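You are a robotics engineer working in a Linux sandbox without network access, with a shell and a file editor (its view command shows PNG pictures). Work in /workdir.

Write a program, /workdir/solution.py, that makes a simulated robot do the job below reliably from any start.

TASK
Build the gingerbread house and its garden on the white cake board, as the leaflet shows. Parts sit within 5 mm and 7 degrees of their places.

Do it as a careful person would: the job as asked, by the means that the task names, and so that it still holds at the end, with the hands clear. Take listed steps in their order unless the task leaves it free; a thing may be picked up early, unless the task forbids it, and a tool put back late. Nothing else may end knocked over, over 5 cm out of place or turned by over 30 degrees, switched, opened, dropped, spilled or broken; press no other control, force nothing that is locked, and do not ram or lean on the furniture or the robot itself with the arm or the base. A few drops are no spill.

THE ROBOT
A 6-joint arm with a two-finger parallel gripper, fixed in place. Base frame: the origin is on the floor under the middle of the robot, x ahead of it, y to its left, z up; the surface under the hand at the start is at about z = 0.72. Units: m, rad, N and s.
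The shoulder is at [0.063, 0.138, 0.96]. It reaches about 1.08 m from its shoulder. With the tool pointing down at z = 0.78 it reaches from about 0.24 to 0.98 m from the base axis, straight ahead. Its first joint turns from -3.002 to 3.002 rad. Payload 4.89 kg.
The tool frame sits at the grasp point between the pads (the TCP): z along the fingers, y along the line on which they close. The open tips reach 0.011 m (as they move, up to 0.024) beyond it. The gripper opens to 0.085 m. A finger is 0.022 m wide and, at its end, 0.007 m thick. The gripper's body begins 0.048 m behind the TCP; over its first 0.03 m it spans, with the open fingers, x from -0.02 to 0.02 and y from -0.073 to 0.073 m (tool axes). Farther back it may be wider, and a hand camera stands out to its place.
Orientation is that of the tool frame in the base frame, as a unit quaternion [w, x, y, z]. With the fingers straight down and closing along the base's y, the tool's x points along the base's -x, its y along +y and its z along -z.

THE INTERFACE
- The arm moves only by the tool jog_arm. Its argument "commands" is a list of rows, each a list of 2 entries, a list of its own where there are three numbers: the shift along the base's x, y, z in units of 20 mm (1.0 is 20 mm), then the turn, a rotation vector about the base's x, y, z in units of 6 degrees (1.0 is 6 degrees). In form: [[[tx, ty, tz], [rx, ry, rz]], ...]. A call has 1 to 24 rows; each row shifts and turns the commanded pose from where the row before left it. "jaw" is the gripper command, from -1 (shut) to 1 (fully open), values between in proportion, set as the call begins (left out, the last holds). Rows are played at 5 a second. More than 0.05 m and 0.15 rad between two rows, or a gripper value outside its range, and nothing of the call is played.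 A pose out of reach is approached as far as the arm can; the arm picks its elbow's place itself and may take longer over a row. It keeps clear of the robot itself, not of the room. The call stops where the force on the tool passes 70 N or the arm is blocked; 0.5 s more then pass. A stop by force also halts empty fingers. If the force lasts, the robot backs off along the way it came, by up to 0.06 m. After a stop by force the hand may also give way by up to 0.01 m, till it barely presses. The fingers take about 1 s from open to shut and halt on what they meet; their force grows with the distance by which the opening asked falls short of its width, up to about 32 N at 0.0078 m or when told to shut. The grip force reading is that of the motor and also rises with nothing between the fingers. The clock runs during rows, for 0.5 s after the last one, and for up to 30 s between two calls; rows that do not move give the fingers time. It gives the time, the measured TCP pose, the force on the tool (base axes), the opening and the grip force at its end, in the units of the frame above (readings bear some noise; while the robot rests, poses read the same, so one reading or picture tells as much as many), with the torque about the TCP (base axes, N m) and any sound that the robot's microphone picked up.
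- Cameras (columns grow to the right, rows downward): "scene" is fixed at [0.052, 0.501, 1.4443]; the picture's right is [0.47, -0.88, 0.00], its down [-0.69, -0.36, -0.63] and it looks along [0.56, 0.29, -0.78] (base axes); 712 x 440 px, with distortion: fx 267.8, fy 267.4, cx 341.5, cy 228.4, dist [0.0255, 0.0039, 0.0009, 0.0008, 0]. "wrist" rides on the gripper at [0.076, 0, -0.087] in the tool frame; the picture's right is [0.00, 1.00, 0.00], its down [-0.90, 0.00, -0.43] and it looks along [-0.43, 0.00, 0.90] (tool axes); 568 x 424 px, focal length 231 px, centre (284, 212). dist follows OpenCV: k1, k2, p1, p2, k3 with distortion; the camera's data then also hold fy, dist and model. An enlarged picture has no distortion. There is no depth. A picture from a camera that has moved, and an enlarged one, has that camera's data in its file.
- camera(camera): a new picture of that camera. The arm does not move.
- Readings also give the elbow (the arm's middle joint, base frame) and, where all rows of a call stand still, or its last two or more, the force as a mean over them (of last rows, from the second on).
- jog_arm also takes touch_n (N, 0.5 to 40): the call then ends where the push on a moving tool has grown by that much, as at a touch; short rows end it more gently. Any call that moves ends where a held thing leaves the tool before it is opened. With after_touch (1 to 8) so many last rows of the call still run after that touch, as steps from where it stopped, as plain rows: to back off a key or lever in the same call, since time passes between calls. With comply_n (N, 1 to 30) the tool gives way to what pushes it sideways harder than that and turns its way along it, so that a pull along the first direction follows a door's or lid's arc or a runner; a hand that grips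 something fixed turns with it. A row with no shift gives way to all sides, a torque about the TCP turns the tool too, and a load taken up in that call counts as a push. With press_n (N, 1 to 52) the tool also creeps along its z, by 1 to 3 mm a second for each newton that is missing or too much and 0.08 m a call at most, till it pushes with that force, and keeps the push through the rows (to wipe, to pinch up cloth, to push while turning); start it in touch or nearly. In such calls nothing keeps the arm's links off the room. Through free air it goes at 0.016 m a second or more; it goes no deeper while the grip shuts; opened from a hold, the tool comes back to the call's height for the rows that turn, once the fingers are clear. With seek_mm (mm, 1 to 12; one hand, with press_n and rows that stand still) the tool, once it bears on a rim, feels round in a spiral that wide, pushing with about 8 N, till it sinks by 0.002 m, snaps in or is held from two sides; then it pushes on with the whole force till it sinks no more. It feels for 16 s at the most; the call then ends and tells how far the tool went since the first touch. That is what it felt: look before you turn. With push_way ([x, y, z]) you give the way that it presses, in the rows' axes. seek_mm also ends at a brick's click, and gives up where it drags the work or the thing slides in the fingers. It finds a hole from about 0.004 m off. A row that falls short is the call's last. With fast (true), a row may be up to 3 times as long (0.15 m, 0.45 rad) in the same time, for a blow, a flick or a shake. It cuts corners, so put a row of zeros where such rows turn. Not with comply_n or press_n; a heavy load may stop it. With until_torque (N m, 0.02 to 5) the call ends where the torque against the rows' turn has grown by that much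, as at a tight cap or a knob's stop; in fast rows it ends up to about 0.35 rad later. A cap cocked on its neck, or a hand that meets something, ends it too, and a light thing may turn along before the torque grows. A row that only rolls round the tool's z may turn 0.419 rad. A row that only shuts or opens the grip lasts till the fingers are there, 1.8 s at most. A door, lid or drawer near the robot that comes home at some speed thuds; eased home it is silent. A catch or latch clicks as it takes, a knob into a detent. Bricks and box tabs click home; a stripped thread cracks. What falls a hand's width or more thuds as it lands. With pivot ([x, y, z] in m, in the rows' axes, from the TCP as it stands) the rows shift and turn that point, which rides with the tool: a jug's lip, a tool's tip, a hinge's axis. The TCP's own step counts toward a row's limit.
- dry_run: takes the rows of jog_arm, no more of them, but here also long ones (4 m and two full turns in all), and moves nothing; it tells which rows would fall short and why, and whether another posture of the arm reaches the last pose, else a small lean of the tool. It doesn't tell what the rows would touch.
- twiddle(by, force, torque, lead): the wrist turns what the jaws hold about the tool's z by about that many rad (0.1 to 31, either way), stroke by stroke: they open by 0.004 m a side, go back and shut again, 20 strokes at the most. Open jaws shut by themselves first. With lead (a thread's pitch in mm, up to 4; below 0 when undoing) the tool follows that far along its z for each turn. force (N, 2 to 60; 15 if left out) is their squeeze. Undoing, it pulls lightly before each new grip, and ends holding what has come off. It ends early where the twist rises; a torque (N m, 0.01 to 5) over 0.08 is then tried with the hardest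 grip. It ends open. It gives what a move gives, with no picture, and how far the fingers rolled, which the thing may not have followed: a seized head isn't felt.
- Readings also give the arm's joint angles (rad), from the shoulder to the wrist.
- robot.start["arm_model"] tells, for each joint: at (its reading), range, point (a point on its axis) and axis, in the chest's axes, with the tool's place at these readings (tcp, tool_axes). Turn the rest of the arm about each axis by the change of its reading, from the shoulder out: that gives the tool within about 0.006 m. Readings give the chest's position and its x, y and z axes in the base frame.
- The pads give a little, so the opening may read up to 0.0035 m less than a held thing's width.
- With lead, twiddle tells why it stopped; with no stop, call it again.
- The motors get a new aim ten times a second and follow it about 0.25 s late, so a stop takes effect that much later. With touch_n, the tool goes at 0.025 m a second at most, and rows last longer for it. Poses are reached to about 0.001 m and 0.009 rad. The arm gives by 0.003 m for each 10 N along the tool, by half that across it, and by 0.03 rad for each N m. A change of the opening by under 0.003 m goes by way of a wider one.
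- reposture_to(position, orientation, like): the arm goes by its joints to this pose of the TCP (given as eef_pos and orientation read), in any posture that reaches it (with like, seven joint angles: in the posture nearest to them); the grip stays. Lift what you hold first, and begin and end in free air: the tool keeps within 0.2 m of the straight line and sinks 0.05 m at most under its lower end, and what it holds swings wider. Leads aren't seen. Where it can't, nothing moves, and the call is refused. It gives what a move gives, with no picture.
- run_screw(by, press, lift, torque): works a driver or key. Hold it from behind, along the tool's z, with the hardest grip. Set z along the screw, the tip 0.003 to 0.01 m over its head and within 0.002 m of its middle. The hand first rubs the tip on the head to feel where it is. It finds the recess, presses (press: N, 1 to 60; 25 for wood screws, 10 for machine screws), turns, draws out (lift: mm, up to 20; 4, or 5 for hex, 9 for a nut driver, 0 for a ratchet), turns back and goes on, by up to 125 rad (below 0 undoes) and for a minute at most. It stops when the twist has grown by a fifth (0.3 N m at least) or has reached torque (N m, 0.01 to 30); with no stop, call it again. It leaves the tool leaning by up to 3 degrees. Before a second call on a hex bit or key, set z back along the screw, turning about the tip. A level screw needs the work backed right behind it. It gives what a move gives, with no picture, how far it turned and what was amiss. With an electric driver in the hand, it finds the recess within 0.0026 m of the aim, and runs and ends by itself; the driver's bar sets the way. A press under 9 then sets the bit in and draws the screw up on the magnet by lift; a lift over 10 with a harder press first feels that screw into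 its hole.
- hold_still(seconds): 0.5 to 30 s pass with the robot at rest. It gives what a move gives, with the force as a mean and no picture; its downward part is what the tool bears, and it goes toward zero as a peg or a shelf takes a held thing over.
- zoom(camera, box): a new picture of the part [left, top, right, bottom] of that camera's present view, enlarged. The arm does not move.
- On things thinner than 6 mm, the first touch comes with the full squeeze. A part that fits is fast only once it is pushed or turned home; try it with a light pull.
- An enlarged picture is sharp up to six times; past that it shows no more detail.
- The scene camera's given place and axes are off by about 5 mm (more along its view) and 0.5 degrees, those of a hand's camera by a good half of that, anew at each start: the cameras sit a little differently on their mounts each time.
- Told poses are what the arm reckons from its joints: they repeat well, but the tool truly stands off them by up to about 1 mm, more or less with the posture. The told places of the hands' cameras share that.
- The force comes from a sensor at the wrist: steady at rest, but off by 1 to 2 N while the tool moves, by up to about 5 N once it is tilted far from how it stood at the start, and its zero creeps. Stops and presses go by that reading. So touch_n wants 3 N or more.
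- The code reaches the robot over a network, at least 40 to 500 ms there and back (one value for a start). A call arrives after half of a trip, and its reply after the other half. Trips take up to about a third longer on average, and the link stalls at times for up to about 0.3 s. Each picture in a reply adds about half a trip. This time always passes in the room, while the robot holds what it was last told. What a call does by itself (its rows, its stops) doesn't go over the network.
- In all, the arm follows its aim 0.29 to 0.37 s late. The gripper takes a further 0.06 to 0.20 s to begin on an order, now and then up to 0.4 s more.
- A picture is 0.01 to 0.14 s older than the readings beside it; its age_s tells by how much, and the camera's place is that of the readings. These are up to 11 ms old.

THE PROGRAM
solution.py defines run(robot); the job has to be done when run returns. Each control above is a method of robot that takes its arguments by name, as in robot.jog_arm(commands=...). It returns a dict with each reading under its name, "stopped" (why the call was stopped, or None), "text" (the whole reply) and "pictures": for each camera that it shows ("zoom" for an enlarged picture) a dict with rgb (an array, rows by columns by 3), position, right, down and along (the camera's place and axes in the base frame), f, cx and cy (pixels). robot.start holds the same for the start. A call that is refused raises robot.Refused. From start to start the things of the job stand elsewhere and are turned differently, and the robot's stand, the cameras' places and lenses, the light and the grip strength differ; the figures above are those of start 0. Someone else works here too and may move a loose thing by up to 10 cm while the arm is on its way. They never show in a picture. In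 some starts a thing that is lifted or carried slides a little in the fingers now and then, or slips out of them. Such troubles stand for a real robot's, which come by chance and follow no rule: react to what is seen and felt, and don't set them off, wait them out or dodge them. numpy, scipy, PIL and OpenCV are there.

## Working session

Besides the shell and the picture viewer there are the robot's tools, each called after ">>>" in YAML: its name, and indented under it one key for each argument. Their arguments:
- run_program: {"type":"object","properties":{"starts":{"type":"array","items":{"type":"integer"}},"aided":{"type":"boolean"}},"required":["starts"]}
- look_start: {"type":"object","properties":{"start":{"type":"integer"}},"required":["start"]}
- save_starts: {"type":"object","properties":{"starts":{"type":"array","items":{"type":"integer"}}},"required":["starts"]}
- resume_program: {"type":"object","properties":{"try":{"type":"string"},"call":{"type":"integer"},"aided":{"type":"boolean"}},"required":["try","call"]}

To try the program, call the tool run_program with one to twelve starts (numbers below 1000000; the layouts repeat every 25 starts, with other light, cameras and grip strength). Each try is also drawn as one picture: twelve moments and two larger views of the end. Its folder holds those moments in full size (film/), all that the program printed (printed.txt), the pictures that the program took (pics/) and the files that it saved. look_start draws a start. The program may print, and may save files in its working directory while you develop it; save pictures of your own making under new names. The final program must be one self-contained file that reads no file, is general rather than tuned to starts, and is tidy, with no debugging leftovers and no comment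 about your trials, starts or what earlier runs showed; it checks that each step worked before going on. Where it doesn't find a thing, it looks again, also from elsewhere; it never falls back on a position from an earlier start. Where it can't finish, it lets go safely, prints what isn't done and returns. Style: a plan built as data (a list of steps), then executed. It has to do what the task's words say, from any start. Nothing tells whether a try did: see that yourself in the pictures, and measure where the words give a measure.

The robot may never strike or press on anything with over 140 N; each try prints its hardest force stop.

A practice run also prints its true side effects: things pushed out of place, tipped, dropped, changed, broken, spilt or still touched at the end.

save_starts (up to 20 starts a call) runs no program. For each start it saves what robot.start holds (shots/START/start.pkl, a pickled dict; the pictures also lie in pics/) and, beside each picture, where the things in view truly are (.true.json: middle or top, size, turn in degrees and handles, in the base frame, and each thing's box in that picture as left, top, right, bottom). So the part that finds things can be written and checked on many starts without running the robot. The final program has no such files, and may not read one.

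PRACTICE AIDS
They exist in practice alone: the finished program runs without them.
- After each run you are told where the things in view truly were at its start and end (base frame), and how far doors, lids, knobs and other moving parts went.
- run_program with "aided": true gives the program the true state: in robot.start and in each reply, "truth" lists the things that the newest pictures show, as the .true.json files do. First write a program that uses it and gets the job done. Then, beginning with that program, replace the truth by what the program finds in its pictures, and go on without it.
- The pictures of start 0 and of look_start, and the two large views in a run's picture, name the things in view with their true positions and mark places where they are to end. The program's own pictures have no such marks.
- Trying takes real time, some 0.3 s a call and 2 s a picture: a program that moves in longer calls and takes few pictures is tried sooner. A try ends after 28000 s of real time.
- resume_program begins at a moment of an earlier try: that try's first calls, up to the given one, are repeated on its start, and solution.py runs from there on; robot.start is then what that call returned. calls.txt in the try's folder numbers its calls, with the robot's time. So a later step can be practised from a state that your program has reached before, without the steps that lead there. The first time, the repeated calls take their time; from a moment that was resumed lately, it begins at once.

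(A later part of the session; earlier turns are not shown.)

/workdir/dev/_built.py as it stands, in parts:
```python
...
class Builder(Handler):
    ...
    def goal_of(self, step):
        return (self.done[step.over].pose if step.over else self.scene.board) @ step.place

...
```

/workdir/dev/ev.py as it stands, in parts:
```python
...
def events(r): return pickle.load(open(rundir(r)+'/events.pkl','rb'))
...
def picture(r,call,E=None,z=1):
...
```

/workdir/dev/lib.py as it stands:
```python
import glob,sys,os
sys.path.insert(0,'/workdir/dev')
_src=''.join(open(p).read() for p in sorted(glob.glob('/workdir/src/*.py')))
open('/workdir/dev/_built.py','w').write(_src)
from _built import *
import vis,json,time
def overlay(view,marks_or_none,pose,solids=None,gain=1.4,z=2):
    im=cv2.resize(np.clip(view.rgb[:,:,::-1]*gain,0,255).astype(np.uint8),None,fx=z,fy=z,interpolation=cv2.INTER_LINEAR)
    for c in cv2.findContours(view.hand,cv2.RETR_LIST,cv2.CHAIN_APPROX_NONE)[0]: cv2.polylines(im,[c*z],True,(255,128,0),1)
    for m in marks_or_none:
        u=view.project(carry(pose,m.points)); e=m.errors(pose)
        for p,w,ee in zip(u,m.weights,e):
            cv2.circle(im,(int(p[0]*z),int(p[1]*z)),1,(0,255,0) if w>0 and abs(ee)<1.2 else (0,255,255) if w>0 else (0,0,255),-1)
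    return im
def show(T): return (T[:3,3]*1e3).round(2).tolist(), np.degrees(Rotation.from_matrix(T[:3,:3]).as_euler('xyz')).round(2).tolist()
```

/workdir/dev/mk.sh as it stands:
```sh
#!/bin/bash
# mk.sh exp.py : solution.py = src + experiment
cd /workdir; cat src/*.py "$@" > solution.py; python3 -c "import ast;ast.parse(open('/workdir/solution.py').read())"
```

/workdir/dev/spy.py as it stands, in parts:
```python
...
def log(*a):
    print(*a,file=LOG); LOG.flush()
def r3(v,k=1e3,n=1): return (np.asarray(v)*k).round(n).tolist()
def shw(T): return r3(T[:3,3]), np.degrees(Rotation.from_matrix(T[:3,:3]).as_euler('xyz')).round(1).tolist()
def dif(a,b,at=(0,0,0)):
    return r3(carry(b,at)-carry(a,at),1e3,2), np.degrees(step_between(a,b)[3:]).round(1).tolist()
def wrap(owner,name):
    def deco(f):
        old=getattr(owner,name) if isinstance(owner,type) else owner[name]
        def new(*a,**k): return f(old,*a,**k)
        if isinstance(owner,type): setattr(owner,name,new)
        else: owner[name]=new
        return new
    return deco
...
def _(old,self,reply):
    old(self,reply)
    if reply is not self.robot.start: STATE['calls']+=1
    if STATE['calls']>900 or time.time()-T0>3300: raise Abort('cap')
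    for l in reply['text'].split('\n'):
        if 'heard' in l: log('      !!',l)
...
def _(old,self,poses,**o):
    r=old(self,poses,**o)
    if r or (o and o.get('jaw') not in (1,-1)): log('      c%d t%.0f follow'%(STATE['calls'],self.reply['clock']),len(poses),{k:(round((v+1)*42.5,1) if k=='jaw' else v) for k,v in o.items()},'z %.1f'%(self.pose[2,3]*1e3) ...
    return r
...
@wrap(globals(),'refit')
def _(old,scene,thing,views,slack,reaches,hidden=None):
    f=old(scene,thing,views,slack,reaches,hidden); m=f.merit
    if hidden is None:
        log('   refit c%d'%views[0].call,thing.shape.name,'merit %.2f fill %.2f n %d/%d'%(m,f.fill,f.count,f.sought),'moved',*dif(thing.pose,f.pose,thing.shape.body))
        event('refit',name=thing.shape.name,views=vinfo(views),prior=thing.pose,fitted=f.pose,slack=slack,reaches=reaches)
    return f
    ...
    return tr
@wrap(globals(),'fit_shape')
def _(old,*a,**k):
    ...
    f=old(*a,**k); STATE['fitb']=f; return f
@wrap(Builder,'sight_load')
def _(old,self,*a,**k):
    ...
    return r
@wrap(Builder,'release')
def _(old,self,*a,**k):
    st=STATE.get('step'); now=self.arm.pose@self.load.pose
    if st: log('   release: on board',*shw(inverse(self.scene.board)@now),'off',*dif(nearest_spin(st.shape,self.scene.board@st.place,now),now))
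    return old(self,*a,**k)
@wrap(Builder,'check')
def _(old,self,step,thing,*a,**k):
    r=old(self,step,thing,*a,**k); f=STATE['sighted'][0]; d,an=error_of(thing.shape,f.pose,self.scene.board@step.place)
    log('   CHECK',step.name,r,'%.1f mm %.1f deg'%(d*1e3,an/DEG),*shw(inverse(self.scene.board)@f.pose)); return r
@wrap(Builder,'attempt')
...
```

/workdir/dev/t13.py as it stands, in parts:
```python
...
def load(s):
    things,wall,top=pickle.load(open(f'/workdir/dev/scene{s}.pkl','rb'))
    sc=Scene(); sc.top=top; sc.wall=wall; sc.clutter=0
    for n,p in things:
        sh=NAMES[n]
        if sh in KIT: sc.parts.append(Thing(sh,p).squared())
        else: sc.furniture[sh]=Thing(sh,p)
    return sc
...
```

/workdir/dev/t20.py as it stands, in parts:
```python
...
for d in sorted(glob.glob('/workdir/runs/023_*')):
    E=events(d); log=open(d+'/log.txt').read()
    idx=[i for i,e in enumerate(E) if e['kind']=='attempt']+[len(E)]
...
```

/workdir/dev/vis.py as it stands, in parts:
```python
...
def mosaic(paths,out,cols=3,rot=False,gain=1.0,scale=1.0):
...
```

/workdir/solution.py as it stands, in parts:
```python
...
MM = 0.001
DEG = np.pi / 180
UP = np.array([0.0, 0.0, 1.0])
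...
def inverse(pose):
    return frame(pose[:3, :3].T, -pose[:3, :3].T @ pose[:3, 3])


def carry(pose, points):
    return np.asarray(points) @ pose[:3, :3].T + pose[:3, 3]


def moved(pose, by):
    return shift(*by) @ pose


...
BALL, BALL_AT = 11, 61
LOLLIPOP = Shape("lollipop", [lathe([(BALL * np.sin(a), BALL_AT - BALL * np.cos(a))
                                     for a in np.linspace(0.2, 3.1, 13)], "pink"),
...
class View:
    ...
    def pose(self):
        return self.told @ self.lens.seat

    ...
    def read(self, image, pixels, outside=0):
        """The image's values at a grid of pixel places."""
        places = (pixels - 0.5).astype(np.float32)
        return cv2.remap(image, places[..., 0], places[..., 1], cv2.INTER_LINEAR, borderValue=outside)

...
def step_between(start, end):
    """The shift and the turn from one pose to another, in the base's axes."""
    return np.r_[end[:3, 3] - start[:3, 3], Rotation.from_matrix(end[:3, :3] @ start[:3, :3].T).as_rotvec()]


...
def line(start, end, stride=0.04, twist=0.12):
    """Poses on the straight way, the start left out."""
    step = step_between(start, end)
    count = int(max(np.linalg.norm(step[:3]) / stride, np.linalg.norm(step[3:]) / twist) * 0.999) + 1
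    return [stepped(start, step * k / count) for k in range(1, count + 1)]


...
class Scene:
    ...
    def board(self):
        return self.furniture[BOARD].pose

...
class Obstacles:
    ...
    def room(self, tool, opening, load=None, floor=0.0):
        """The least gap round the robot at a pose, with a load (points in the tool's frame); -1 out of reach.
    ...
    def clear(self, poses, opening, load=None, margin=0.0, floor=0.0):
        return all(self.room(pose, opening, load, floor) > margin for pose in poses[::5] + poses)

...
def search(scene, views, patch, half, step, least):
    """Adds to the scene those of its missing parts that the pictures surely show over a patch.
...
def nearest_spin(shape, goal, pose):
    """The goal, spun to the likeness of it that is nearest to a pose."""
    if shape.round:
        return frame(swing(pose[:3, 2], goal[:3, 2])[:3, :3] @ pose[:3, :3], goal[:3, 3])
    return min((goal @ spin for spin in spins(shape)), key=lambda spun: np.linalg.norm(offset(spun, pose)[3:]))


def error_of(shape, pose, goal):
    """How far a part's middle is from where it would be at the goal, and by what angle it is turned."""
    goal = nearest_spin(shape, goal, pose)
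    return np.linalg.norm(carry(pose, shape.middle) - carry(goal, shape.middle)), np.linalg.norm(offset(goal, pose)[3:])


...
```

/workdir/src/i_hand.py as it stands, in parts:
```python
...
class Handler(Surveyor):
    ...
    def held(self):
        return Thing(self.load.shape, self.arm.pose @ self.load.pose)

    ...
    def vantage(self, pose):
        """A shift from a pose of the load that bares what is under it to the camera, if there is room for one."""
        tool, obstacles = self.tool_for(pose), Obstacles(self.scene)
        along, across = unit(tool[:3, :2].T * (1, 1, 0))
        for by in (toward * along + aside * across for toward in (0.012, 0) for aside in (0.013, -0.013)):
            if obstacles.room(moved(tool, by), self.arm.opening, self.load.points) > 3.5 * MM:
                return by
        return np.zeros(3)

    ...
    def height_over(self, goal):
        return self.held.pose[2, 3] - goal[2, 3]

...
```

```bash
cd /workdir; python3 - <<'E'
def sub(path,a,b):
    s=open(path).read(); assert s.count(a)==1,(path,a,s.count(a)); open(path,'w').write(s.replace(a,b))
sub('src/i_hand.py','''            if obstacles.room(moved(tool, by), self.arm.opening, self.load.points) > 3.5 * MM:''','''            if obstacles.clear(line(tool, moved(tool, by), 3 * MM), self.arm.opening, self.load.points, 3 * MM):''')
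p='dev/spy.py'
sub(p,'''def _(old,scene,thing,views,slack,reaches,hidden=None):
    f=old(scene,thing,views,slack,reaches,hidden); m=f.merit
    if hidden is None:''','''def _(old,scene,thing,views,slack,reaches,hidden=None,guesses=()):
    f=old(scene,thing,views,slack,reaches,hidden,guesses); m=f.merit
    if hidden is None or thing.state=='placed':''')
sub(p,'''@wrap(globals(),'fit_shape')''','''@wrap(globals(),'fit_held')''')
sub(p,'''@wrap(Builder,'sight_load')''','''@wrap(Handler,'steer')
def _(old,self,pose,ways,point=(0,0,0)):
    c=STATE['calls']; r=old(self,pose,ways,point)
    log('   steer c%d n %d'%(STATE['calls'],STATE['calls']-c),'miss',r3(np.vstack([self.ways,UP])@(carry(self.held.pose,point)-carry(pose,point)),1e3,2),'yaw %.2f'%(step_between(pose,self.held.pose)[5]/DEG),'F',self.arm.force.round(1).tolist(),'' if r else 'TOUCHED'); return r
@wrap(Handler,'lower')
def _(old,self,pose,*a,**k):
    r=old(self,pose,*a,**k); g=STATE.get('goal')
    if g is not None and not (a and a[0]>3*MM): log('   lower c%d'%STATE['calls'],'TOUCH' if r else 'free','at',r3(np.vstack([self.ways,UP])@(self.held.pose[:3,3]-g[:3,3])),'F',self.arm.force.round(1).tolist(),'sq %.1f'%self.arm.squeeze)
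    return r
@wrap(Handler,'tuck_in')
def _(old,self,goal,lift):
    STATE['goal']=goal; r=old(self,goal,lift); log('   TUCK',bool(r),'h %.1f'%(self.height_over(goal)*1e3),'F',self.arm.force.round(1).tolist()); STATE['goal']=None; return r
@wrap(Handler,'feel_in')
def _(old,self,goal,*a):
    STATE['goal']=goal; r=old(self,goal,*a); log('   FEEL',bool(r),'h %.1f'%(self.height_over(goal)*1e3)); STATE['goal']=None; return r
@wrap(Handler,'put_back')
def _(old,self):
    log('   PUTBACK c%d'%STATE['calls']); return old(self)
@wrap(Handler,'sight_load')''')
sub(p,'''    if r or (o and o.get('jaw') not in (1,-1)): log(''','''    if r and 'as much as was asked' not in r or r and o.get('touch_n')==5 or ('jaw' in o and o['jaw'] not in (1,-1) and self.squeeze>1): log(''')
sub(p,'''@wrap(Builder,'release')''','''@wrap(Handler,'release')''')
sub(p,'''    if st: log('   release: on board',*shw(inverse(self.scene.board)@now),'off',*dif(nearest_spin(st.shape,self.scene.board@st.place,now),now))
''','')
sub(p,'''error_of(thing.shape,f.pose,self.scene.board@step.place)''','''error_of(thing.shape,f.pose,self.goal_of(step))''')
sub(p,'''    log('   CHECK',step.name,r,'%.1f mm %.1f deg'%(d*1e3,an/DEG),''','''    log('   CHECK',step.name,r,'%.1f mm %.1f deg'%(d*1e3,an/DEG),'merit %.2f'%f.merit,''')
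sub(p,"STATE['calls']>900","STATE['calls']>1100")
E
cat > dev/st.py <<'E'
"""st.py RUNPREFIX [filter] [-a]: one line per attempt that was not smooth (-a: all)"""
import sys,glob,re
args=[a for a in sys.argv[1:] if a!='-a']; every='-a' in sys.argv
flt=args[1] if len(args)>1 else ''
for d in sorted(glob.glob(f'/workdir/runs/{args[0]}*')):
    txt=open(d+'/log.txt').read(); smooth=0; tag=d.split('start')[-1]
    for blk in txt.split('\nSTEP ')[1:]:
        L=blk.split('\n'); name,c0=re.match(r'(.*) c(\d+)',L[0]).groups()
        if not re.search(flt,name): continue
        out=[]; rough=False; n=0
        for l in L[1:]:
            m=re.search(r'lean (\d+)>(\d+)',l)
            if m: out.append('%s>%s%s'%(*m.groups(),'P' if 'PARK' in l else ''))
            m=re.search(r'load c(\d+) share (\S+) n \d+ grip pt \[(.*?)\] turn\(tool\) \[(.*?)\]',l)
            if m and len([o for o in out if o.startswith('L')])<1:
                g=[float(x) for x in m.group(3).split(',')]; t=[float(x) for x in m.group(4).split(',')]
                out.append('L%s(%s|%s)'%(m.group(1),' '.join('%.1f'%x for x in g),m.group(4).replace(',',''))); rough|=max(map(abs,g))>2.2 or max(map(abs,t))>4
            m=re.search(r'lower c\d+ TOUCH at \[(.*?)\]',l)
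            if m: out.append('@%.1f'%float(m.group(1).split(',')[2])); n+=1
            if 'TOUCHED' in l: out.append('steerT')
            m=re.search(r'(TUCK|FEEL) False h (\S+)',l)
            if m: out.append('X'+m.group(2)); rough=True
            m=re.search(r'CHECK .* (True|False) (\S+) mm (\S+) deg',l)
            if m: out.append('%s %s/%s'%(m.group(1)[0],m.group(2),m.group(3))); rough|=m.group(1)=='False'
            if 'TROUBLE' in l: out.append('TR:'+l.split('Trouble',1)[-1][:40]); rough=True
            if '!!' in l: out.append(l.strip()[:50]); rough=True
            if 'PUTBACK' in l: out.append('PB')
        if every or rough or n>1: print(tag,'c'+c0,name.replace('lollipop','lol').replace('right','R').replace('left','L').replace('tree ',''),*out)
        else: smooth+=1
    print(tag,'smooth',smooth,*[l[:90] for l in txt.split('\n') if l.startswith(('ABORT','END','Traceback'))])
E
echo "
PLAN[:] = [s for s in PLAN if s.shape not in (GABLE, WALL, ROOF, CHIMNEY)]" > dev/garden.py
dev/mk.sh dev/spy.py; python3 -m pyflakes solution.py 2>/dev/null | head; cd dev; python3 t21.py 023_start551 2>&1 | head -8 | cut -c1-400
```

```text
on mat ([115.28, 174.9, -7.56], [-0.09, -80.42, 119.3]) ball [144.68814968 122.30949567   2.6120346 ] wall [-0.16108209  0.12914094  0.01151809]
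leaflet gap 0.38162620736450714 gap -0.0005615672992501652
[(np.float64(0.52), np.float64(-7.2), 15, np.float64(-0.26)), (np.float64(0.52), np.float64(-7.2), 15, np.float64(0.26)), (np.float64(0.8), np.float64(2.6), 18, np.float64(-0.26)), (np.float64(0.8), np.float64(2.6), 18, np.float64(0.26)), (np.float64(0.85), np.float64(-16.1), 18, np.float64(-0.26)), (np.float64(0.85), np.float64(-16.1), 18, np.float64(0.26)), (np.float64(1.23), np.float64(2.4), 25
[[1.16, -0.05, -0.39, 0.23, 0.07, 0.06], [1.25, -0.22, -0.79, 0.27, 0.05, -0.12], [0.92, 0.0, -3.84, -0.04, -0.02, 0.05], [0.76, 0.97, -3.67, -0.23, 0.18, 0.0], [0.01, -0.29, -0.09, 0.06, -0.09, 0.05], [-0.28, 0.85, -0.2, -0.11, 0.38, -0.04], [0.13, 0.04, -0.01, -0.05, -0.11, -0.15], [0.64, 0.21, 0.53, 0.3, 0.23, 0.26]]
[[-0.1, -1.45, -0.23, 0.16, -0.19, 0.09], [-0.46, -1.22, -0.85, -0.13, 0.08, 0.1], [-0.64, -0.73, -0.28, -0.01, 0.02, 0.12], [-0.6, -0.54, -1.27, -0.04, 0.03, 0.15], [-0.16, -0.3, -0.06, -0.05, 0.09, 0.1], [-0.76, 0.48, 0.33, -0.08, -0.3, 0.17], [0.48, 0.0, -0.13, -0.1, 0.08, 0.04], [0.23, 0.04, -0.14, -0.03, 0.11, 0.09]]
[[0.57, -0.53, -0.36, -0.17, 0.17, -0.02], [0.22, 0.03, 0.19, 0.31, 0.25, -0.0], [-0.19, -0.99, -0.79, 0.18, 0.18, 0.12], [0.51, -1.35, -0.79, -0.06, 0.06, -0.02], [-0.27, -0.21, -2.62, -0.31, 0.11, 0.24], [-0.22, 0.43, -2.58, -0.04, 0.14, 0.27], [0.49, -0.48, -2.88, -0.03, 0.05, 0.44], [0.75, -0.46, -2.94, 0.15, 0.31, 0.16]]
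```

>>> run_program:
  starts: [550,554,559,553]

```text
start 550: the program ran to its end; ended at 526 s after 293 calls; force stops 0; side effects: gb wall0 broken; picture: runs/026_start550/film.png
truly, at the start (base frame, m): slotted cake board middle [0.48, 0.476, 0.729], turned -43.0 degrees; gingerbread gable middle [0.235, 0.709, 0.781], turned -45.0 degrees; gingerbread wall middle [0.172, 0.665, 0.759], turned -45.0 degrees; gingerbread roof middle [0.622, 0.259, 0.738], turned -45.0 degrees; gingerbread fence middle [0.13, 0.615, 0.751], turned -45.0 degrees; tree biscuit foot middle [0.333, 0.609, 0.762], turned -45.0 degrees; tree biscuit tip middle [0.672, 0.365, 0.766], turned -45.0 degrees; pink lollipop middle [0.837, 0.357, 0.727], turned -18.0 degrees; gingerbread gable middle [0.288, 0.762, 0.781], turned -45.0 degrees; gingerbread wall middle [0.257, 0.58, 0.759], turned -45.0 degrees; gingerbread roof middle [0.702, 0.18, 0.738], turned -45.0 degrees; gingerbread fence middle [0.208, 0.537, 0.751], turned -45.0 degrees; tree biscuit foot middle [0.387, 0.662, 0.762], turned -45.0 degrees; tree biscuit tip middle [0.73, 0.307, 0.766], turned -45.0 degrees; pink lollipop middle [0.812, 0.093, 0.727], turned -56.0 degrees; gingerbread chimney middle [0.879, 0.298, 0.741], turned 143.0 degrees
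truly, at the end (base frame, m): slotted cake board middle [0.48, 0.476, 0.729], turned -43.0 degrees; gingerbread gable middle [0.535, 0.535, 0.778], turned 137.0 degrees; gingerbread wall middle [-7.423, -4.598, -59.97], turned -132.0 degrees; gingerbread roof middle [0.622, 0.259, 0.738], turned -45.0 degrees; gingerbread fence middle [0.13, 0.615, 0.751], turned -45.0 degrees; tree biscuit foot middle [0.333, 0.609, 0.762], turned -45.0 degrees; tree biscuit tip middle [0.672, 0.365, 0.766], turned -45.0 degrees; pink lollipop middle [0.837, 0.357, 0.727], turned -18.0 degrees; gingerbread gable middle [0.473, 0.468, 0.778], turned 137.0 degrees; gingerbread wall middle [0.473, 0.537, 0.764], turned -62.0 degrees; gingerbread roof middle [0.702, 0.18, 0.738], turned -45.0 degrees; gingerbread fence middle [0.208, 0.537, 0.751], turned -45.0 degrees; tree biscuit foot middle [0.387, 0.662, 0.763], turned -45.0 degrees; tree biscuit tip middle [0.73, 0.307, 0.766], turned -45.0 degrees; pink lollipop middle [0.812, 0.093, 0.727], turned -56.0 degrees; gingerbread chimney middle [0.879, 0.298, 0.741], turned 143.0 degrees
ABORT left wall: no part for it can be found and reached

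start 554: the program ran to its end; ended at 897 s after 454 calls; force stops 0; side effects: none; picture: runs/026_start554/film.png
truly, at the start (base frame, m): slotted cake board middle [0.537, 0.53, 0.729], turned -45.0 degrees; gingerbread gable middle [0.311, 0.787, 0.781], turned -49.0 degrees; gingerbread wall middle [0.246, 0.748, 0.759], turned -49.0 degrees; gingerbread roof middle [0.682, 0.356, 0.738], turned 153.0 degrees; gingerbread fence middle [0.201, 0.701, 0.751], turned -49.0 degrees; tree biscuit foot middle [0.403, 0.682, 0.762], turned -49.0 degrees; tree biscuit tip middle [0.742, 0.445, 0.766], turned -45.0 degrees; pink lollipop middle [0.746, 0.149, 0.732], turned 30.0 degrees; gingerbread gable middle [0.368, 0.836, 0.781], turned -49.0 degrees; gingerbread wall middle [0.325, 0.657, 0.759], turned -49.0 degrees; gingerbread roof middle [0.855, 0.197, 0.736], turned -138.0 degrees; gingerbread fence middle [0.273, 0.618, 0.751], turned -49.0 degrees; tree biscuit foot middle [0.46, 0.731, 0.762], turned -49.0 degrees; tree biscuit tip middle [0.8, 0.387, 0.766], turned -45.0 degrees; pink lollipop middle [0.728, 0.066, 0.727], turned 58.0 degrees; red gumdrop middle [0.76, 0.278, 0.739], turned -5.0 degrees
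truly, at the end (base frame, m): slotted cake board middle [0.538, 0.531, 0.729], turned -45.0 degrees; gingerbread gable middle [0.593, 0.586, 0.777], turned 135.0 degrees; gingerbread roof middle [0.538, 0.581, 0.813], turned -45.0 degrees; gingerbread fence middle [0.201, 0.701, 0.751], turned -49.0 degrees; tree biscuit foot middle [0.442, 0.584, 0.759], turned -45.0 degrees; tree biscuit tip middle [0.742, 0.445, 0.766], turned -45.0 degrees; pink lollipop middle [0.669, 0.508, 0.761], turned 126.0 degrees; gingerbread gable middle [0.532, 0.525, 0.777], turned 135.0 degrees; gingerbread wall middle [0.529, 0.589, 0.755], turned -135.0 degrees; gingerbread roof middle [0.588, 0.531, 0.813], turned 135.0 degrees; gingerbread fence middle [0.273, 0.618, 0.751], turned -49.0 degrees; tree biscuit foot middle [0.592, 0.435, 0.759], turned 135.0 degrees; tree biscuit tip middle [0.8, 0.387, 0.766], turned -45.0 degrees; pink lollipop middle [0.51, 0.664, 0.761], turned 162.0 degrees; gingerbread chimney middle [0.564, 0.557, 0.848], turned -45.0 degrees; red gumdrop middle [0.76, 0.278, 0.739], turned -5.0 degrees
ABORT right tree foot: no part for it can be found and reached

start 559: the program ran to its end; ended at 777 s after 409 calls; force stops 0; side effects: none; picture: runs/026_start559/film.png
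truly, at the start (base frame, m): slotted cake board middle [0.405, 0.396, 0.729], turned 131.0 degrees; gingerbread gable middle [0.19, 0.691, 0.781], turned -42.0 degrees; gingerbread wall middle [0.13, 0.644, 0.759], turned -42.0 degrees; gingerbread roof middle [0.915, 0.241, 0.729], turned 152.0 degrees; gingerbread fence middle [0.089, 0.593, 0.751], turned -42.0 degrees; tree biscuit foot middle [0.293, 0.596, 0.762], turned -42.0 degrees; tree biscuit tip middle [0.636, 0.339, 0.766], turned -45.0 degrees; pink lollipop middle [0.589, 0.003, 0.731], turned 154.0 degrees; gingerbread gable middle [0.241, 0.746, 0.781], turned -42.0 degrees; gingerbread wall middle [0.218, 0.563, 0.759], turned -42.0 degrees; gingerbread roof middle [0.645, 0.147, 0.738], turned 60.0 degrees; gingerbread fence middle [0.171, 0.519, 0.751], turned -42.0 degrees; tree biscuit foot middle [0.344, 0.651, 0.762], turned -42.0 degrees; tree biscuit tip middle [0.694, 0.281, 0.766], turned -45.0 degrees; pink lollipop middle [0.53, 0.194, 0.736], turned 28.0 degrees; gingerbread chimney middle [0.503, 0.144, 0.75], turned 116.0 degrees
truly, at the end (base frame, m): slotted cake board middle [0.405, 0.396, 0.729], turned 131.0 degrees; gingerbread gable middle [0.343, 0.344, 0.778], turned 131.0 degrees; gingerbread wall middle [0.13, 0.644, 0.759], turned -42.0 degrees; gingerbread roof middle [0.915, 0.241, 0.729], turned 152.0 degrees; gingerbread fence middle [0.09, 0.593, 0.751], turned -42.0 degrees; tree biscuit foot middle [0.293, 0.596, 0.762], turned -42.0 degrees; tree biscuit tip middle [0.636, 0.339, 0.766], turned -45.0 degrees; pink lollipop middle [0.589, 0.003, 0.731], turned 154.0 degrees; gingerbread gable middle [0.413, 0.403, 0.778], turned 131.0 degrees; gingerbread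 wall middle [0.409, 0.338, 0.763], turned -139.0 degrees; gingerbread roof middle [0.645, 0.147, 0.738], turned 60.0 degrees; gingerbread fence middle [0.171, 0.519, 0.751], turned -42.0 degrees; tree biscuit foot middle [0.344, 0.652, 0.763], turned -42.0 degrees; tree biscuit tip middle [0.694, 0.281, 0.766], turned -45.0 degrees; pink lollipop middle [0.53, 0.194, 0.736], turned 28.0 degrees; gingerbread chimney middle [0.503, 0.144, 0.75], turned 116.0 degrees
ABORT left wall: its part was not under the hand

start 553: the program ran to its end; ended at 421 s after 207 calls; force stops 0; side effects: none; picture: runs/026_start553/film.png
truly, at the start (base frame, m): slotted cake board middle [0.537, 0.53, 0.729], turned -45.0 degrees; gingerbread gable middle [0.317, 0.79, 0.781], turned -48.0 degrees; gingerbread wall middle [0.252, 0.75, 0.759], turned -48.0 degrees; gingerbread roof middle [0.602, 0.281, 0.738], turned 25.0 degrees; gingerbread fence middle [0.207, 0.703, 0.751], turned -48.0 degrees; tree biscuit foot middle [0.41, 0.686, 0.762], turned -48.0 degrees; tree biscuit tip middle [0.742, 0.445, 0.766], turned -45.0 degrees; pink lollipop middle [0.729, 0.235, 0.736], turned 48.0 degrees; gingerbread gable middle [0.373, 0.84, 0.781], turned -48.0 degrees; gingerbread wall middle [0.332, 0.66, 0.759], turned -48.0 degrees; gingerbread roof middle [1.052, 0.345, 0.729], turned 27.0 degrees; gingerbread fence middle [0.28, 0.621, 0.751], turned -48.0 degrees; tree biscuit foot middle [0.466, 0.736, 0.762], turned -48.0 degrees; tree biscuit tip middle [0.8, 0.387, 0.766], turned -45.0 degrees; pink lollipop middle [0.829, 0.444, 0.731], turned 118.0 degrees; gingerbread chimney middle [0.912, 0.137, 0.741], turned -61.0 degrees
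truly, at the end (base frame, m): slotted cake board middle [0.537, 0.53, 0.729], turned -45.0 degrees; gingerbread gable middle [0.595, 0.587, 0.778], turned 135.0 degrees; gingerbread wall middle [0.529, 0.589, 0.755], turned -135.0 degrees; gingerbread fence middle [0.207, 0.703, 0.751], turned -48.0 degrees; tree biscuit foot middle [0.41, 0.686, 0.762], turned -48.0 degrees; tree biscuit tip middle [0.742, 0.445, 0.766], turned -45.0 degrees; pink lollipop middle [0.729, 0.235, 0.736], turned 48.0 degrees; gingerbread gable middle [0.532, 0.525, 0.777], turned 135.0 degrees; gingerbread wall middle [0.353, 0.683, 0.737], turned -48.0 degrees; gingerbread roof middle [1.052, 0.345, 0.729], turned 27.0 degrees; gingerbread fence middle [0.28, 0.621, 0.751], turned -48.0 degrees; tree biscuit foot middle [0.466, 0.736, 0.763], turned -48.0 degrees; tree biscuit tip middle [0.8, 0.387, 0.766], turned -45.0 degrees; pink lollipop middle [0.829, 0.444, 0.731], turned 118.0 degrees; gingerbread chimney middle [0.912, 0.137, 0.741], turned -61.0 degrees; red gumdrop middle [0.849, 0.205, 0.729], turned -136.0 degrees
ABORT right wall: no part for it can be found and reached
```

```bash
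cd /workdir/dev; python3 st.py 026 -a | cut -c1-200
```

```text
550 c36 back gable 0>0 L49(-0.1 0.1 -0.0|0.0 -0.0 0.3) @0.5 T 2.0/0.7
550 c63 front gable 0>0 L76(-0.4 0.1 -0.0|0.0 -0.0 0.3) @0.8 T 0.6/0.2
550 c89 L wall 0>0 L101(-0.5 0.2 -0.0|0.0 0.0 0.2) @0.6 F 4.2/0.5
550 c117 L wall 0>0 L129(0.8 0.2 0.0|0.0 0.0 0.1) @42.2 X42.2 @52.3 X52.3 @49.2 X49.2 @48.2 X48.2 @48.2 X48.2 @42.1 X42.1 TR: its part would not go into its place PB @37.0 @34.4 @32.9 @32.3 @29.4 @29.
550 c250 L wall TR: its part was not where it had been
550 c261 L wall 0>0 L273(-0.6 0.1 -0.0|0.0 0.0 0.3) @46.7 X46.7 !! heard: crash TR: its part slipped out of the fingers
550 c293 L wall TR: no part for it can be found and reached
550 c293 L wall TR: no part for it can be found and reached
550 c293 L wall TR: no part for it can be found and reached
550 smooth 0 ABORT left wall: no part for it can be found and reached END c293 t526 real 766
553 c32 back gable 0>0 L45(0.6 0.4 -0.0|-0.0 -0.0 -0.2) @-0.1 T 0.4/0.1
553 c56 front gable 10>10 L69(0.3 0.3 -0.0|0.0 0.0 -0.2) @0.5 T 0.5/0.1
553 c81 L wall 0>0 L93(0.2 0.1 -0.0|-0.0 0.0 0.1) @16.9 X16.9 @23.0 X23.0 X11.8 @23.4 X23.4 @22.0 X22.0 @51.5 X51.5 TR: its part would not go into its place PB steerT X20.7
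553 c149 L wall TR: its part was not where it had been
553 c164 L wall 0>0 L178(0.3 0.2 0.1|0.0 0.0 -0.0) @0.5 T 0.9/0.3
553 c193 R wall TR: no part for it can be found and reached
553 c195 R wall TR: no part for it can be found and reached
553 c197 R wall TR: no part for it can be found and reached
553 c199 R wall TR: no part for it can be found and reached
553 c201 R wall TR: no part for it can be found and reached
553 c203 R wall TR: no part for it can be found and reached
553 c205 R wall TR: no part for it can be found and reached
553 smooth 0 ABORT right wall: no part for it can be found and reached END c207 t421 real 651
554 c40 back gable 0>0 L53(-0.1 0.6 -0.0|-0.0 -0.0 0.4) @1.4 T 0.8/0.1
554 c65 front gable 10>10 L78(-0.0 0.5 -0.0|-0.0 -0.0 0.5) @0.4 T 0.6/0.1
554 c90 L wall 0>0 L102(-0.6 0.6 -0.0|-0.0 0.0 0.4) @0.9 T 1.2/0.3
554 c117 R wall 0>0 L129(-0.3 0.6 0.0|-0.0 0.0 0.3) @0.7 T 0.9/0.1
554 c143 L roof 20>20 L156(-0.5 0.6 0.2|-0.0 0.1 -0.1) @0.2 T 1.5/0.2
554 c164 R roof 18>20 L178(-1.4 0.1 -1.1|-0.3 1.4 -0.3) @0.3 T 1.1/0.2
554 c186 chimney 20>20 L198(0.1 0.0 0.1|-0.1 -0.0 0.2) @1.9 T 2.4/0.5
554 c206 L lol 3>60 L223(-0.6 0.4 -0.1|0.2 21.4 -0.7) TR: its part sat askew in the fingers PB @-0.4
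554 c230 L lol 8>60 L248(0.6 0.3 0.0|0.3 3.3 -0.6) TR: its part sat askew in the fingers PB @-0.3
554 c255 L lol 9>2P L272(0.4 0.4 0.5|0.1 -10.3 -0.4) @1.7
554 c276 L lol TR: its part was not where it had been
554 c287 L lol 43>40 L300(0.1 0.4 0.1|-0.0 -0.3 -0.0) @0.5 T 1.8/1.2
554 c313 R lol 10>18P L325(-0.3 0.5 -0.0|-0.2 0.7 -1.1) @0.0
554 c330 R lol 43>40 L344(0.1 0.2 0.1|-0.3 -1.9 0.3) @0.7 T 2.6/3.6
554 c355 L foot 0>0 L367(-0.2 0.7 0.0|0.0 -0.0 0.3) @12.1 @12.8 @12.4 @0.2 T 0.5/0.2
554 c389 R foot 0>0 L402(-0.4 0.8 0.0|-0.0 -0.0 0.3) @10.5 @11.8 @-0.3 F 3.8/0.2
554 c422 R foot 0>0 L436(0.2 0.7 -0.0|-0.0 0.0 0.2) TR: the cake board was not where it had bee PB @-0.4
554 c443 R foot TR: its part was not where it had been
554 c454 R foot TR: no part for it can be found and reached
554 c454 R foot TR: no part for it can be found and reached
554 c454 R foot TR: no part for it can be found and reached
554 c454 R foot TR: no part for it can be found and reached
554 smooth 0 ABORT right tree foot: no part for it can be found and reached END c454 t897 real 1234
559 c36 back gable 0>0 L49(-0.6 -0.2 -0.0|0.0 -0.0 -0.1) X14.1 X12.4 @8.8 X8.8 @8.6 X8.6 @9.3 X9.3 @9.5 X9.5 TR: its part would not go into its place PB @11.3 @2.2
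559 c113 back gable 0>0 L129(-0.5 -0.2 -0.0|0.0 -0.0 -0.0) @0.1 T 1.2/0.2
559 c141 front gable 0>0 L154(-0.4 -0.2 0.0|-0.0 -0.0 -0.1) @0.1 T 1.0/0.1
559 c168 L wall 0>0 L180(-0.5 -0.3 0.0|-0.0 0.0 -0.1) @0.6 F 4.0/0.5
559 c194 L wall 0>0 L206(1.1 -0.4 0.0|-0.0 0.0 -0.0) @14.9 X14.9 @14.5 X14.5 @3.5 X3.5 @14.7 X14.7 @3.5 X3.5 @4.5 X4.5 TR: its part would not go into its place PB @49.9 @49.2 @49.0 @49.3 @47.9 @48.3 @
559 c349 L wall 9>0 TR: its part was not under the hand
559 c356 L wall 18>0 TR: its part was not under the hand
559 c363 L wall 18>0 TR: its part was not under the hand
559 c370 L wall 9>0 TR: its part was not under the hand
559 c377 L wall 1>0 L392(0.1 -0.3 0.0|-0.0 0.0 -0.0) @2.2 F 6.5/7.0
559 smooth 0 ABORT left wall: its part was not under the hand END c409 t776 real 1125
```

```bash
cd /workdir/dev; awk '/STEP left wall c89/,/STEP left wall c250/' ../runs/026_start550/log.txt | head -50 | cut -c1-180; python3 ev.py 026_start550 117 >/dev/null; python3 - <<'E'
from ev import *
ims=[]
for r,c in (('026_start550',117),('026_start559',194),('026_start554',422),('026_start550',63)):
    ims.append(picture(r,c))
vis.mosaic(ims,'/workdir/pics/m.png',2,True,scale=1)
E
```

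```text
STEP left wall c89 t178 real 230
   refit c91 wall merit 0.95 fill 1.00 n 88/89 moved [0.51, 0.39, 0.21] [-0.1, 0.1, -0.1]
   plan cpu 0.6 from [257.0, 580.0, 758.0] up 1.00 lean 0>0 cost 0.22 hold [-0.0, 0.0, 62.9] [180.0, 0.0, 0.0] 
   refit c95 wall merit 0.91 fill 1.00 n 130/139 moved [-0.66, -0.76, 0.04] [0.0, -0.1, -0.1]
      c98 t193 follow 1 {'jaw': 4.5} z 791.2 F [0.8, 1.1, 0.1] open 6.0 sq 5.1 
   load c101 share 0.96 n 48 grip pt [-0.45, 0.18, -0.01] turn(tool) [0.0, 0.0, 0.2] foot(world) [0.18, 0.45, 0.01]
   board c101 share 1.00 n 124 [-0.8, -0.03, -0.07] [-0.0, 0.0, 0.1] True
   load c103 share 0.89 n 67 grip pt [-0.04, 0.02, -0.02] turn(tool) [0.0, 0.0, -0.0] foot(world) [0.02, 0.04, 0.02]
   board c103 share 0.98 n 98 [0.16, 0.03, -0.0] [0.0, 0.0, -0.0] True
   steer c106 n 3 miss [0.14, -0.09, -0.54] yaw -0.12 F [0.6, 0.7, -0.6] 
   lower c107 free at [-0.2, -0.2, 17.0] F [0.6, 0.6, -0.1] sq 5.2
   steer c109 n 2 miss [0.1, -0.11, -0.15] yaw -0.13 F [0.6, 1.0, -0.6] 
   lower c110 free at [1.2, 0.2, 13.5] F [0.6, 1.5, -0.2] sq 5.2
   lower c112 TOUCH at [-0.2, 0.4, 0.6] F [0.6, 0.9, 0.3] sq 5.1
   TUCK True h 0.6 F [0.6, 0.9, 0.3]
   refit c117 wall merit 0.89 fill 1.00 n 34/34 moved [-1.25, 1.2, 3.43] [-0.2, -0.4, -0.1]
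   board c117 share 1.00 n 137 [0.46, 0.13, -0.26] [0.0, 0.0, -0.0] True
   CHECK left wall False 4.2 mm 0.5 deg merit 0.89 [-48.7, 34.7, -10.3] [0.5, 0.1, -90.1]
STEP left wall c117 t234 real 304
   refit c119 wall merit 0.89 fill 1.00 n 32/32 moved [-0.01, 0.01, 0.03] [0.0, 0.0, 0.3]
   plan cpu 0.4 from [467.0, 535.0, 757.0] up 1.00 lean 0>0 cost 0.17 hold [-0.0, 0.0, 62.9] [180.0, 0.0, 0.0] 
   refit c123 wall merit 0.70 fill 1.00 n 25/31 moved [0.84, -0.78, 0.01] [0.4, 0.4, 0.0]
      c126 t248 follow 1 {'jaw': 4.5} z 790.3 F [1.0, 0.0, 0.0] open 6.0 sq 5.0 
   load c129 share 0.91 n 49 grip pt [0.79, 0.2, 0.0] turn(tool) [0.0, 0.0, 0.1] foot(world) [-0.68, -0.45, -0.0]
   board c129 share 0.97 n 126 [-0.51, -0.24, 0.08] [-0.0, -0.0, 0.0] True
   load c131 share 0.77 n 54 grip pt [0.05, 0.03, 0.0] turn(tool) [0.0, 0.0, 0.0] foot(world) [-0.06, -0.02, -0.0]
   board c131 share 0.99 n 99 [0.03, 0.04, 0.04] [0.0, -0.0, -0.0] True
   steer c136 n 5 miss [0.28, -0.16, -0.02] yaw -0.30 F [-0.5, 1.6, 1.3] 
   lower c137 TOUCH at [-1.3, -0.4, 42.2] F [1.3, 1.2, -1.4] sq 5.2
   TUCK False h 42.2 F [1.3, 1.2, -1.4]
   load c140 share 0.66 n 50 grip pt [0.01, 0.0, 0.0] turn(tool) [0.0, 0.3, -0.0] foot(world) [-0.15, -0.16, -0.0]
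   board c140 share 0.99 n 101 [0.18, 0.04, 0.01] [0.0, 0.0, -0.0] True
   steer c145 n 5 miss [0.36, -0.08, -0.03] yaw -0.24 F [-0.8, 1.8, 0.6] 
   lower c146 TOUCH at [0.3, 0.4, 52.3] F [0.2, 1.4, 0.3] sq 5.0
   TUCK False h 52.3 F [0.2, 1.4, 0.3]
   load c149 share 0.57 n 41 grip pt [0.22, 0.01, 0.1] turn(tool) [0.2, 0.5, -0.1] foot(world) [-0.31, -0.51, -0.1]
   board c149 share 0.97 n 95 [0.08, -0.15, 0.2] [0.0, -0.0, -0.0] True
   steer c153 n 4 miss [-0.12, 0.18, 0.36] yaw -0.03 F [0.3, 0.2, -0.3] 
   lower c154 TOUCH at [-0.5, 0.5, 49.2] F [0.3, 0.6, -0.4] sq 5.3
   TUCK False h 49.2 F [0.3, 0.6, -0.4]
   load c157 share 0.53 n 39 grip pt [0.05, 0.01, 0.16] turn(tool) [0.1, 0.2, -0.1] foot(world) [-0.07, -0.24, -0.16]
   board c157 share 0.96 n 96 [-0.38, 0.25, -0.17] [0.0, 0.0, 0.1] True
   steer c160 n 3 miss [-0.23, -0.04, -0.53] yaw 0.01 F [0.6, 0.6, -0.6] 
   lower c161 TOUCH at [0.2, 0.2, 48.2] F [1.0, 1.6, 0.2] sq 4.6
   TUCK False h 48.2 F [1.0, 1.6, 0.2]
   load c164 share 0.55 n 40 grip pt [-0.03, -0.01, 0.12] turn(tool) [0.1, 0.2, -0.0] foot(world) [0.01, -0.18, -0.12]
   board c164 share 0.97 n 96 [0.22, -0.32, -0.09] [0.0, 0.0, -0.0] True
   steer c166 n 2 miss [-0.21, -0.18, 0.24] yaw 0.07 F [1.0, 0.6, -0.1] 
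   lower c167 TOUCH at [-0.0, -0.2, 48.2] F [0.5, 0.0, -0.2] sq 5.2
   TUCK False h 48.2 F [0.5, 0.0, -0.2]
```

View /workdir/pics/m.png

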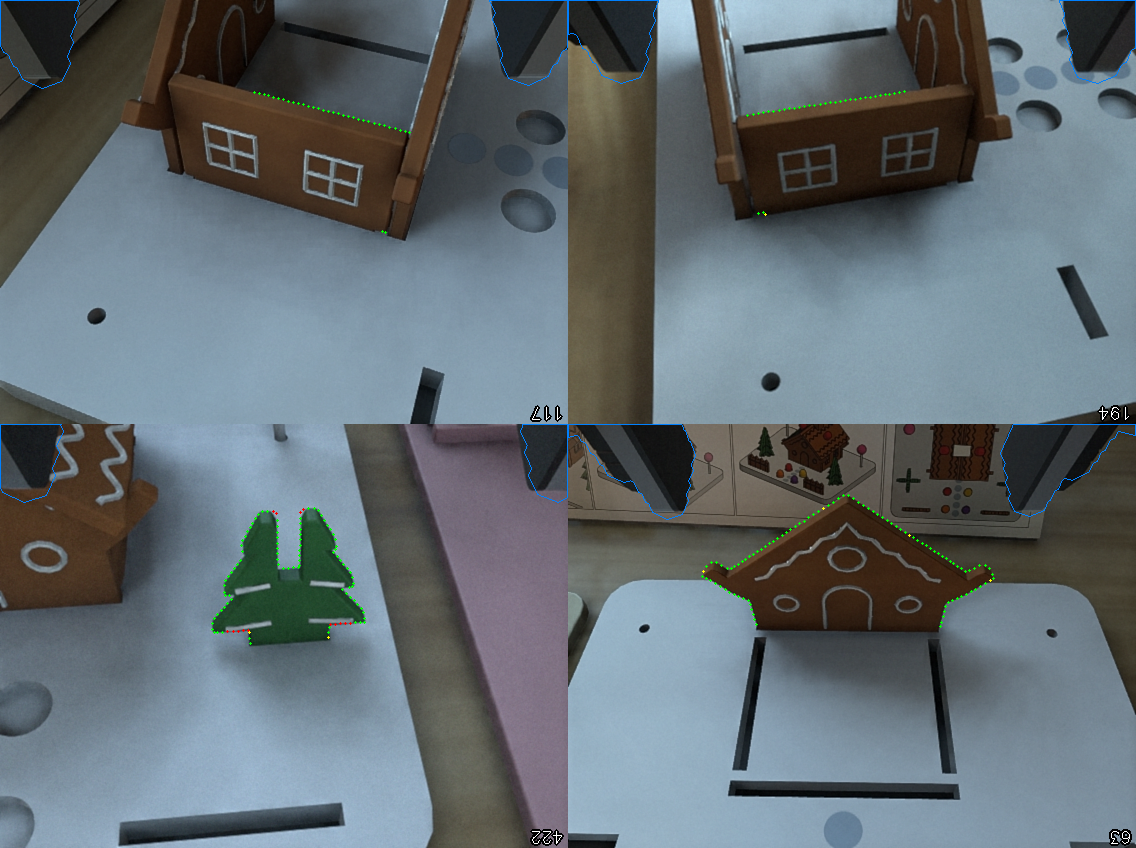

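```bash
cd /workdir/dev; awk '/STEP left wall c81/,/STEP left wall c149/' ../runs/026_start553/log.txt | grep -v board | head -32 | cut -c1-150;  awk '/STEP back gable c36/,/STEP back gable c113/' ../runs/026_start559/log.txt | head -30 | cut -c1-150; python3 - <<'E'
from ev import *
ims=[]
for r,c in (('026_start553',95),('026_start553',103),('026_start559',51),('026_start559',58)):
    E=events(r); cs=sorted({k for e in E for k,_ in e.get('views',[])}); c=min(cs,key=lambda k:abs(k-c))
    ims.append(picture(r,c))
vis.mosaic(ims,'/workdir/pics/m.png',2,True,scale=1)
E
```

```text
STEP left wall c81 t156 real 207
   refit c83 wall merit 0.91 fill 1.00 n 88/92 moved [0.81, 0.34, -0.14] [-0.0, 0.0, 0.3]
   plan cpu 0.5 from [332.0, 661.0, 760.0] up 1.00 lean 0>0 cost 0.22 hold [-0.0, 0.0, 62.9] [180.0, 0.0, 0.0] 
   refit c87 wall merit 0.97 fill 1.00 n 142/143 moved [-0.62, -0.25, 0.0] [-0.5, 0.5, 0.1]
      c90 t170 follow 1 {'jaw': 4.5} z 793.0 F [0.4, -0.2, 0.1] open 6.0 sq 5.2 
   load c93 share 0.75 n 41 grip pt [0.21, 0.07, -0.0] turn(tool) [-0.0, 0.0, 0.1] foot(world) [-0.2, -0.1, 0.0]
   load c95 share 0.79 n 55 grip pt [0.0, 0.02, 0.0] turn(tool) [-0.0, 0.0, -0.0] foot(world) [-0.02, 0.01, -0.0]
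   steer c98 n 3 miss [-0.11, 0.3, -0.07] yaw -0.07 F [0.2, -0.3, -0.7] 
   lower c99 free at [-0.0, 0.2, 17.8] F [0.1, -0.3, -0.5] sq 4.6
   steer c101 n 2 miss [0.1, 0.15, 0.16] yaw -0.18 F [-0.2, -0.4, -0.6] 
   lower c102 TOUCH at [-0.6, 0.1, 16.9] F [0.3, -0.2, -1.0] sq 5.2
   TUCK False h 16.9 F [0.3, -0.2, -1.0]
   load c105 share 0.77 n 60 grip pt [0.02, 0.1, -0.01] turn(tool) [0.0, 1.0, -0.1] foot(world) [-0.66, -0.54, 0.01]
   steer c108 n 3 miss [0.02, -0.29, -0.16] yaw -0.13 F [0.2, 0.0, -0.4] 
   lower c109 TOUCH at [0.1, -0.4, 23.0] F [-0.4, -0.5, -0.4] sq 4.9
   TUCK False h 23.0 F [-0.4, -0.5, -0.4]
   load c112 share 0.71 n 49 grip pt [0.02, -0.04, 0.02] turn(tool) [-0.0, 0.6, -0.0] foot(world) [-0.34, -0.39, -0.02]
   steer c114 n 2 miss [-0.08, -0.11, 0.06] yaw -0.08 F [0.1, -0.1, -0.7] 
   lower c115 free at [0.1, -0.1, 17.3] F [-0.1, -0.6, -0.5] sq 5.4
   steer c118 n 3 miss [0.18, 0.02, -0.17] yaw -0.08 F [0.4, -0.1, -0.6] 
   lower c119 free at [1.0, -0.1, 13.7] F [0.7, -0.2, -0.3] sq 5.2
   TUCK False h 11.8 F [0.6, 0.2, 4.9]
   load c123 share 0.71 n 55 grip pt [0.03, -0.07, 0.01] turn(tool) [-0.0, 0.6, -0.0] foot(world) [-0.31, -0.4, -0.0]
   steer c125 n 2 miss [0.03, -0.07, 0.31] yaw -0.10 F [0.1, -0.4, -0.7] 
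   lower c126 TOUCH at [0.3, 0.2, 23.4] F [0.0, -1.0, -0.5] sq 5.6
   TUCK False h 23.4 F [0.0, -1.0, -0.5]
   load c129 share 0.72 n 52 grip pt [0.03, 0.04, 0.0] turn(tool) [-0.0, 0.5, 0.0] foot(world) [-0.36, -0.29, -0.0]
   steer c132 n 3 miss [0.07, 0.09, 0.39] yaw -0.10 F [0.1, -0.4, -0.7] 
   lower c133 TOUCH at [0.6, 0.2, 22.0] F [0.0, -0.6, -1.0] sq 5.2
   TUCK False h 22.0 F [0.0, -0.6, -1.0]
   load c136 share 0.68 n 49 grip pt [0.01, 0.03, 0.01] turn(tool) [-0.0, 0.4, -0.0] foot(world) [-0.25, -0.2, -0.01]
   steer c141 n 5 miss [0.06, 0.24, 0.08] yaw 0.21 F [-1.4, 0.3, 2.4] 
STEP back gable c36 t60 real 97
   refit c38 gable merit 0.91 fill 1.00 n 71/74 moved [-0.49, -0.35, 0.51] [-0.0, 0.2, -0.1]
   plan cpu 0.7 from [190.0, 691.0, 781.0] up 1.00 lean 0>0 cost 0.31 hold [-0.0, 0.0, 89.9] [180.0, 0.0, 0.0] 
   refit c42 gable merit 0.88 fill 1.00 n 136/150 moved [-0.43, -0.19, 0.02] [0.0, -0.0, -0.0]
      c45 t89 follow 1 {'jaw': 4.5} z 818.2 F [-0.0, -0.0, -0.4] open 6.0 sq 7.7 
   load c49 share 1.00 n 104 grip pt [-0.63, -0.24, -0.03] turn(tool) [0.0, -0.0, -0.1] foot(world) [0.24, -0.64, 0.03]
   board c49 share 0.96 n 242 [-0.54, -0.02, 0.02] [0.0, -0.0, 0.0] True
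   load c51 share 1.00 n 112 grip pt [0.04, -0.01, -0.01] turn(tool) [-0.0, -0.0, 0.0] foot(world) [-0.03, 0.02, 0.01]
   board c51 share 1.00 n 245 [-0.03, 0.04, -0.02] [0.0, -0.0, -0.0] True
   steer c52 n 1 miss [0.5, 0.21, -0.24] yaw 0.22 F [0.8, 0.3, -1.4] 
   lower c53 free at [-0.3, 0.1, 14.1] F [0.2, -0.1, 0.7] sq 7.7
   TUCK False h 14.1 F [0.2, -0.1, 0.7]
   load c56 share 1.00 n 114 grip pt [0.02, -0.02, -0.04] turn(tool) [0.0, 0.0, -0.1] foot(world) [-0.06, 0.01, 0.04]
   board c56 share 1.00 n 244 [0.06, -0.06, -0.01] [0.0, -0.0, 0.0] True
   steer c58 n 2 miss [0.86, 0.15, -0.58] yaw -0.10 F [0.5, 0.9, -0.0] 
   lower c59 free at [-0.6, -0.1, 15.0] F [0.4, 0.4, 0.2] sq 8.2
   TUCK False h 12.4 F [1.1, -2.1, 5.2]
   load c63 share 1.00 n 114 grip pt [0.03, 0.07, -0.02] turn(tool) [0.0, -0.4, 0.0] foot(world) [0.33, -0.32, 0.03]
   board c63 share 1.00 n 247 [-0.02, 0.12, -0.05] [0.0, 0.0, 0.0] True
   steer c64 n 1 miss [0.86, 0.2, 0.45] yaw -0.00 F [0.6, 0.8, -0.8] 
   lower c65 free at [-0.4, 0.3, 15.6] F [0.5, 0.4, -0.7] sq 8.0
   lower c67 TOUCH at [-0.1, -1.1, 8.8] F [0.7, 0.8, -0.7] sq 7.7
   TUCK False h 8.8 F [0.7, 0.8, -0.7]
   load c70 share 0.93 n 104 grip pt [-0.05, -0.02, -0.07] turn(tool) [-0.0, 0.9, 0.0] foot(world) [-0.75, 0.84, 0.08]
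   board c70 share 1.00 n 244 [-0.13, -0.12, -0.05] [0.0, -0.0, -0.0] True
   steer c73 n 3 miss [0.39, -0.21, 0.07] yaw 0.03 F [0.7, 0.5, -0.4] 
   lower c74 free at [1.5, -0.3, 14.6] F [0.5, 0.4, 0.1] sq 7.8
   lower c76 TOUCH at [-0.1, 0.2, 8.6] F [0.3, 0.2, -1.0] sq 8.2
   TUCK False h 8.6 F [0.3, 0.2, -1.0]
   load c79 share 0.94 n 105 grip pt [-0.09, 0.02, -0.08] turn(tool) [-0.0, 0.8, -0.0] foot(world) [-0.56, 0.69, 0.09]
```

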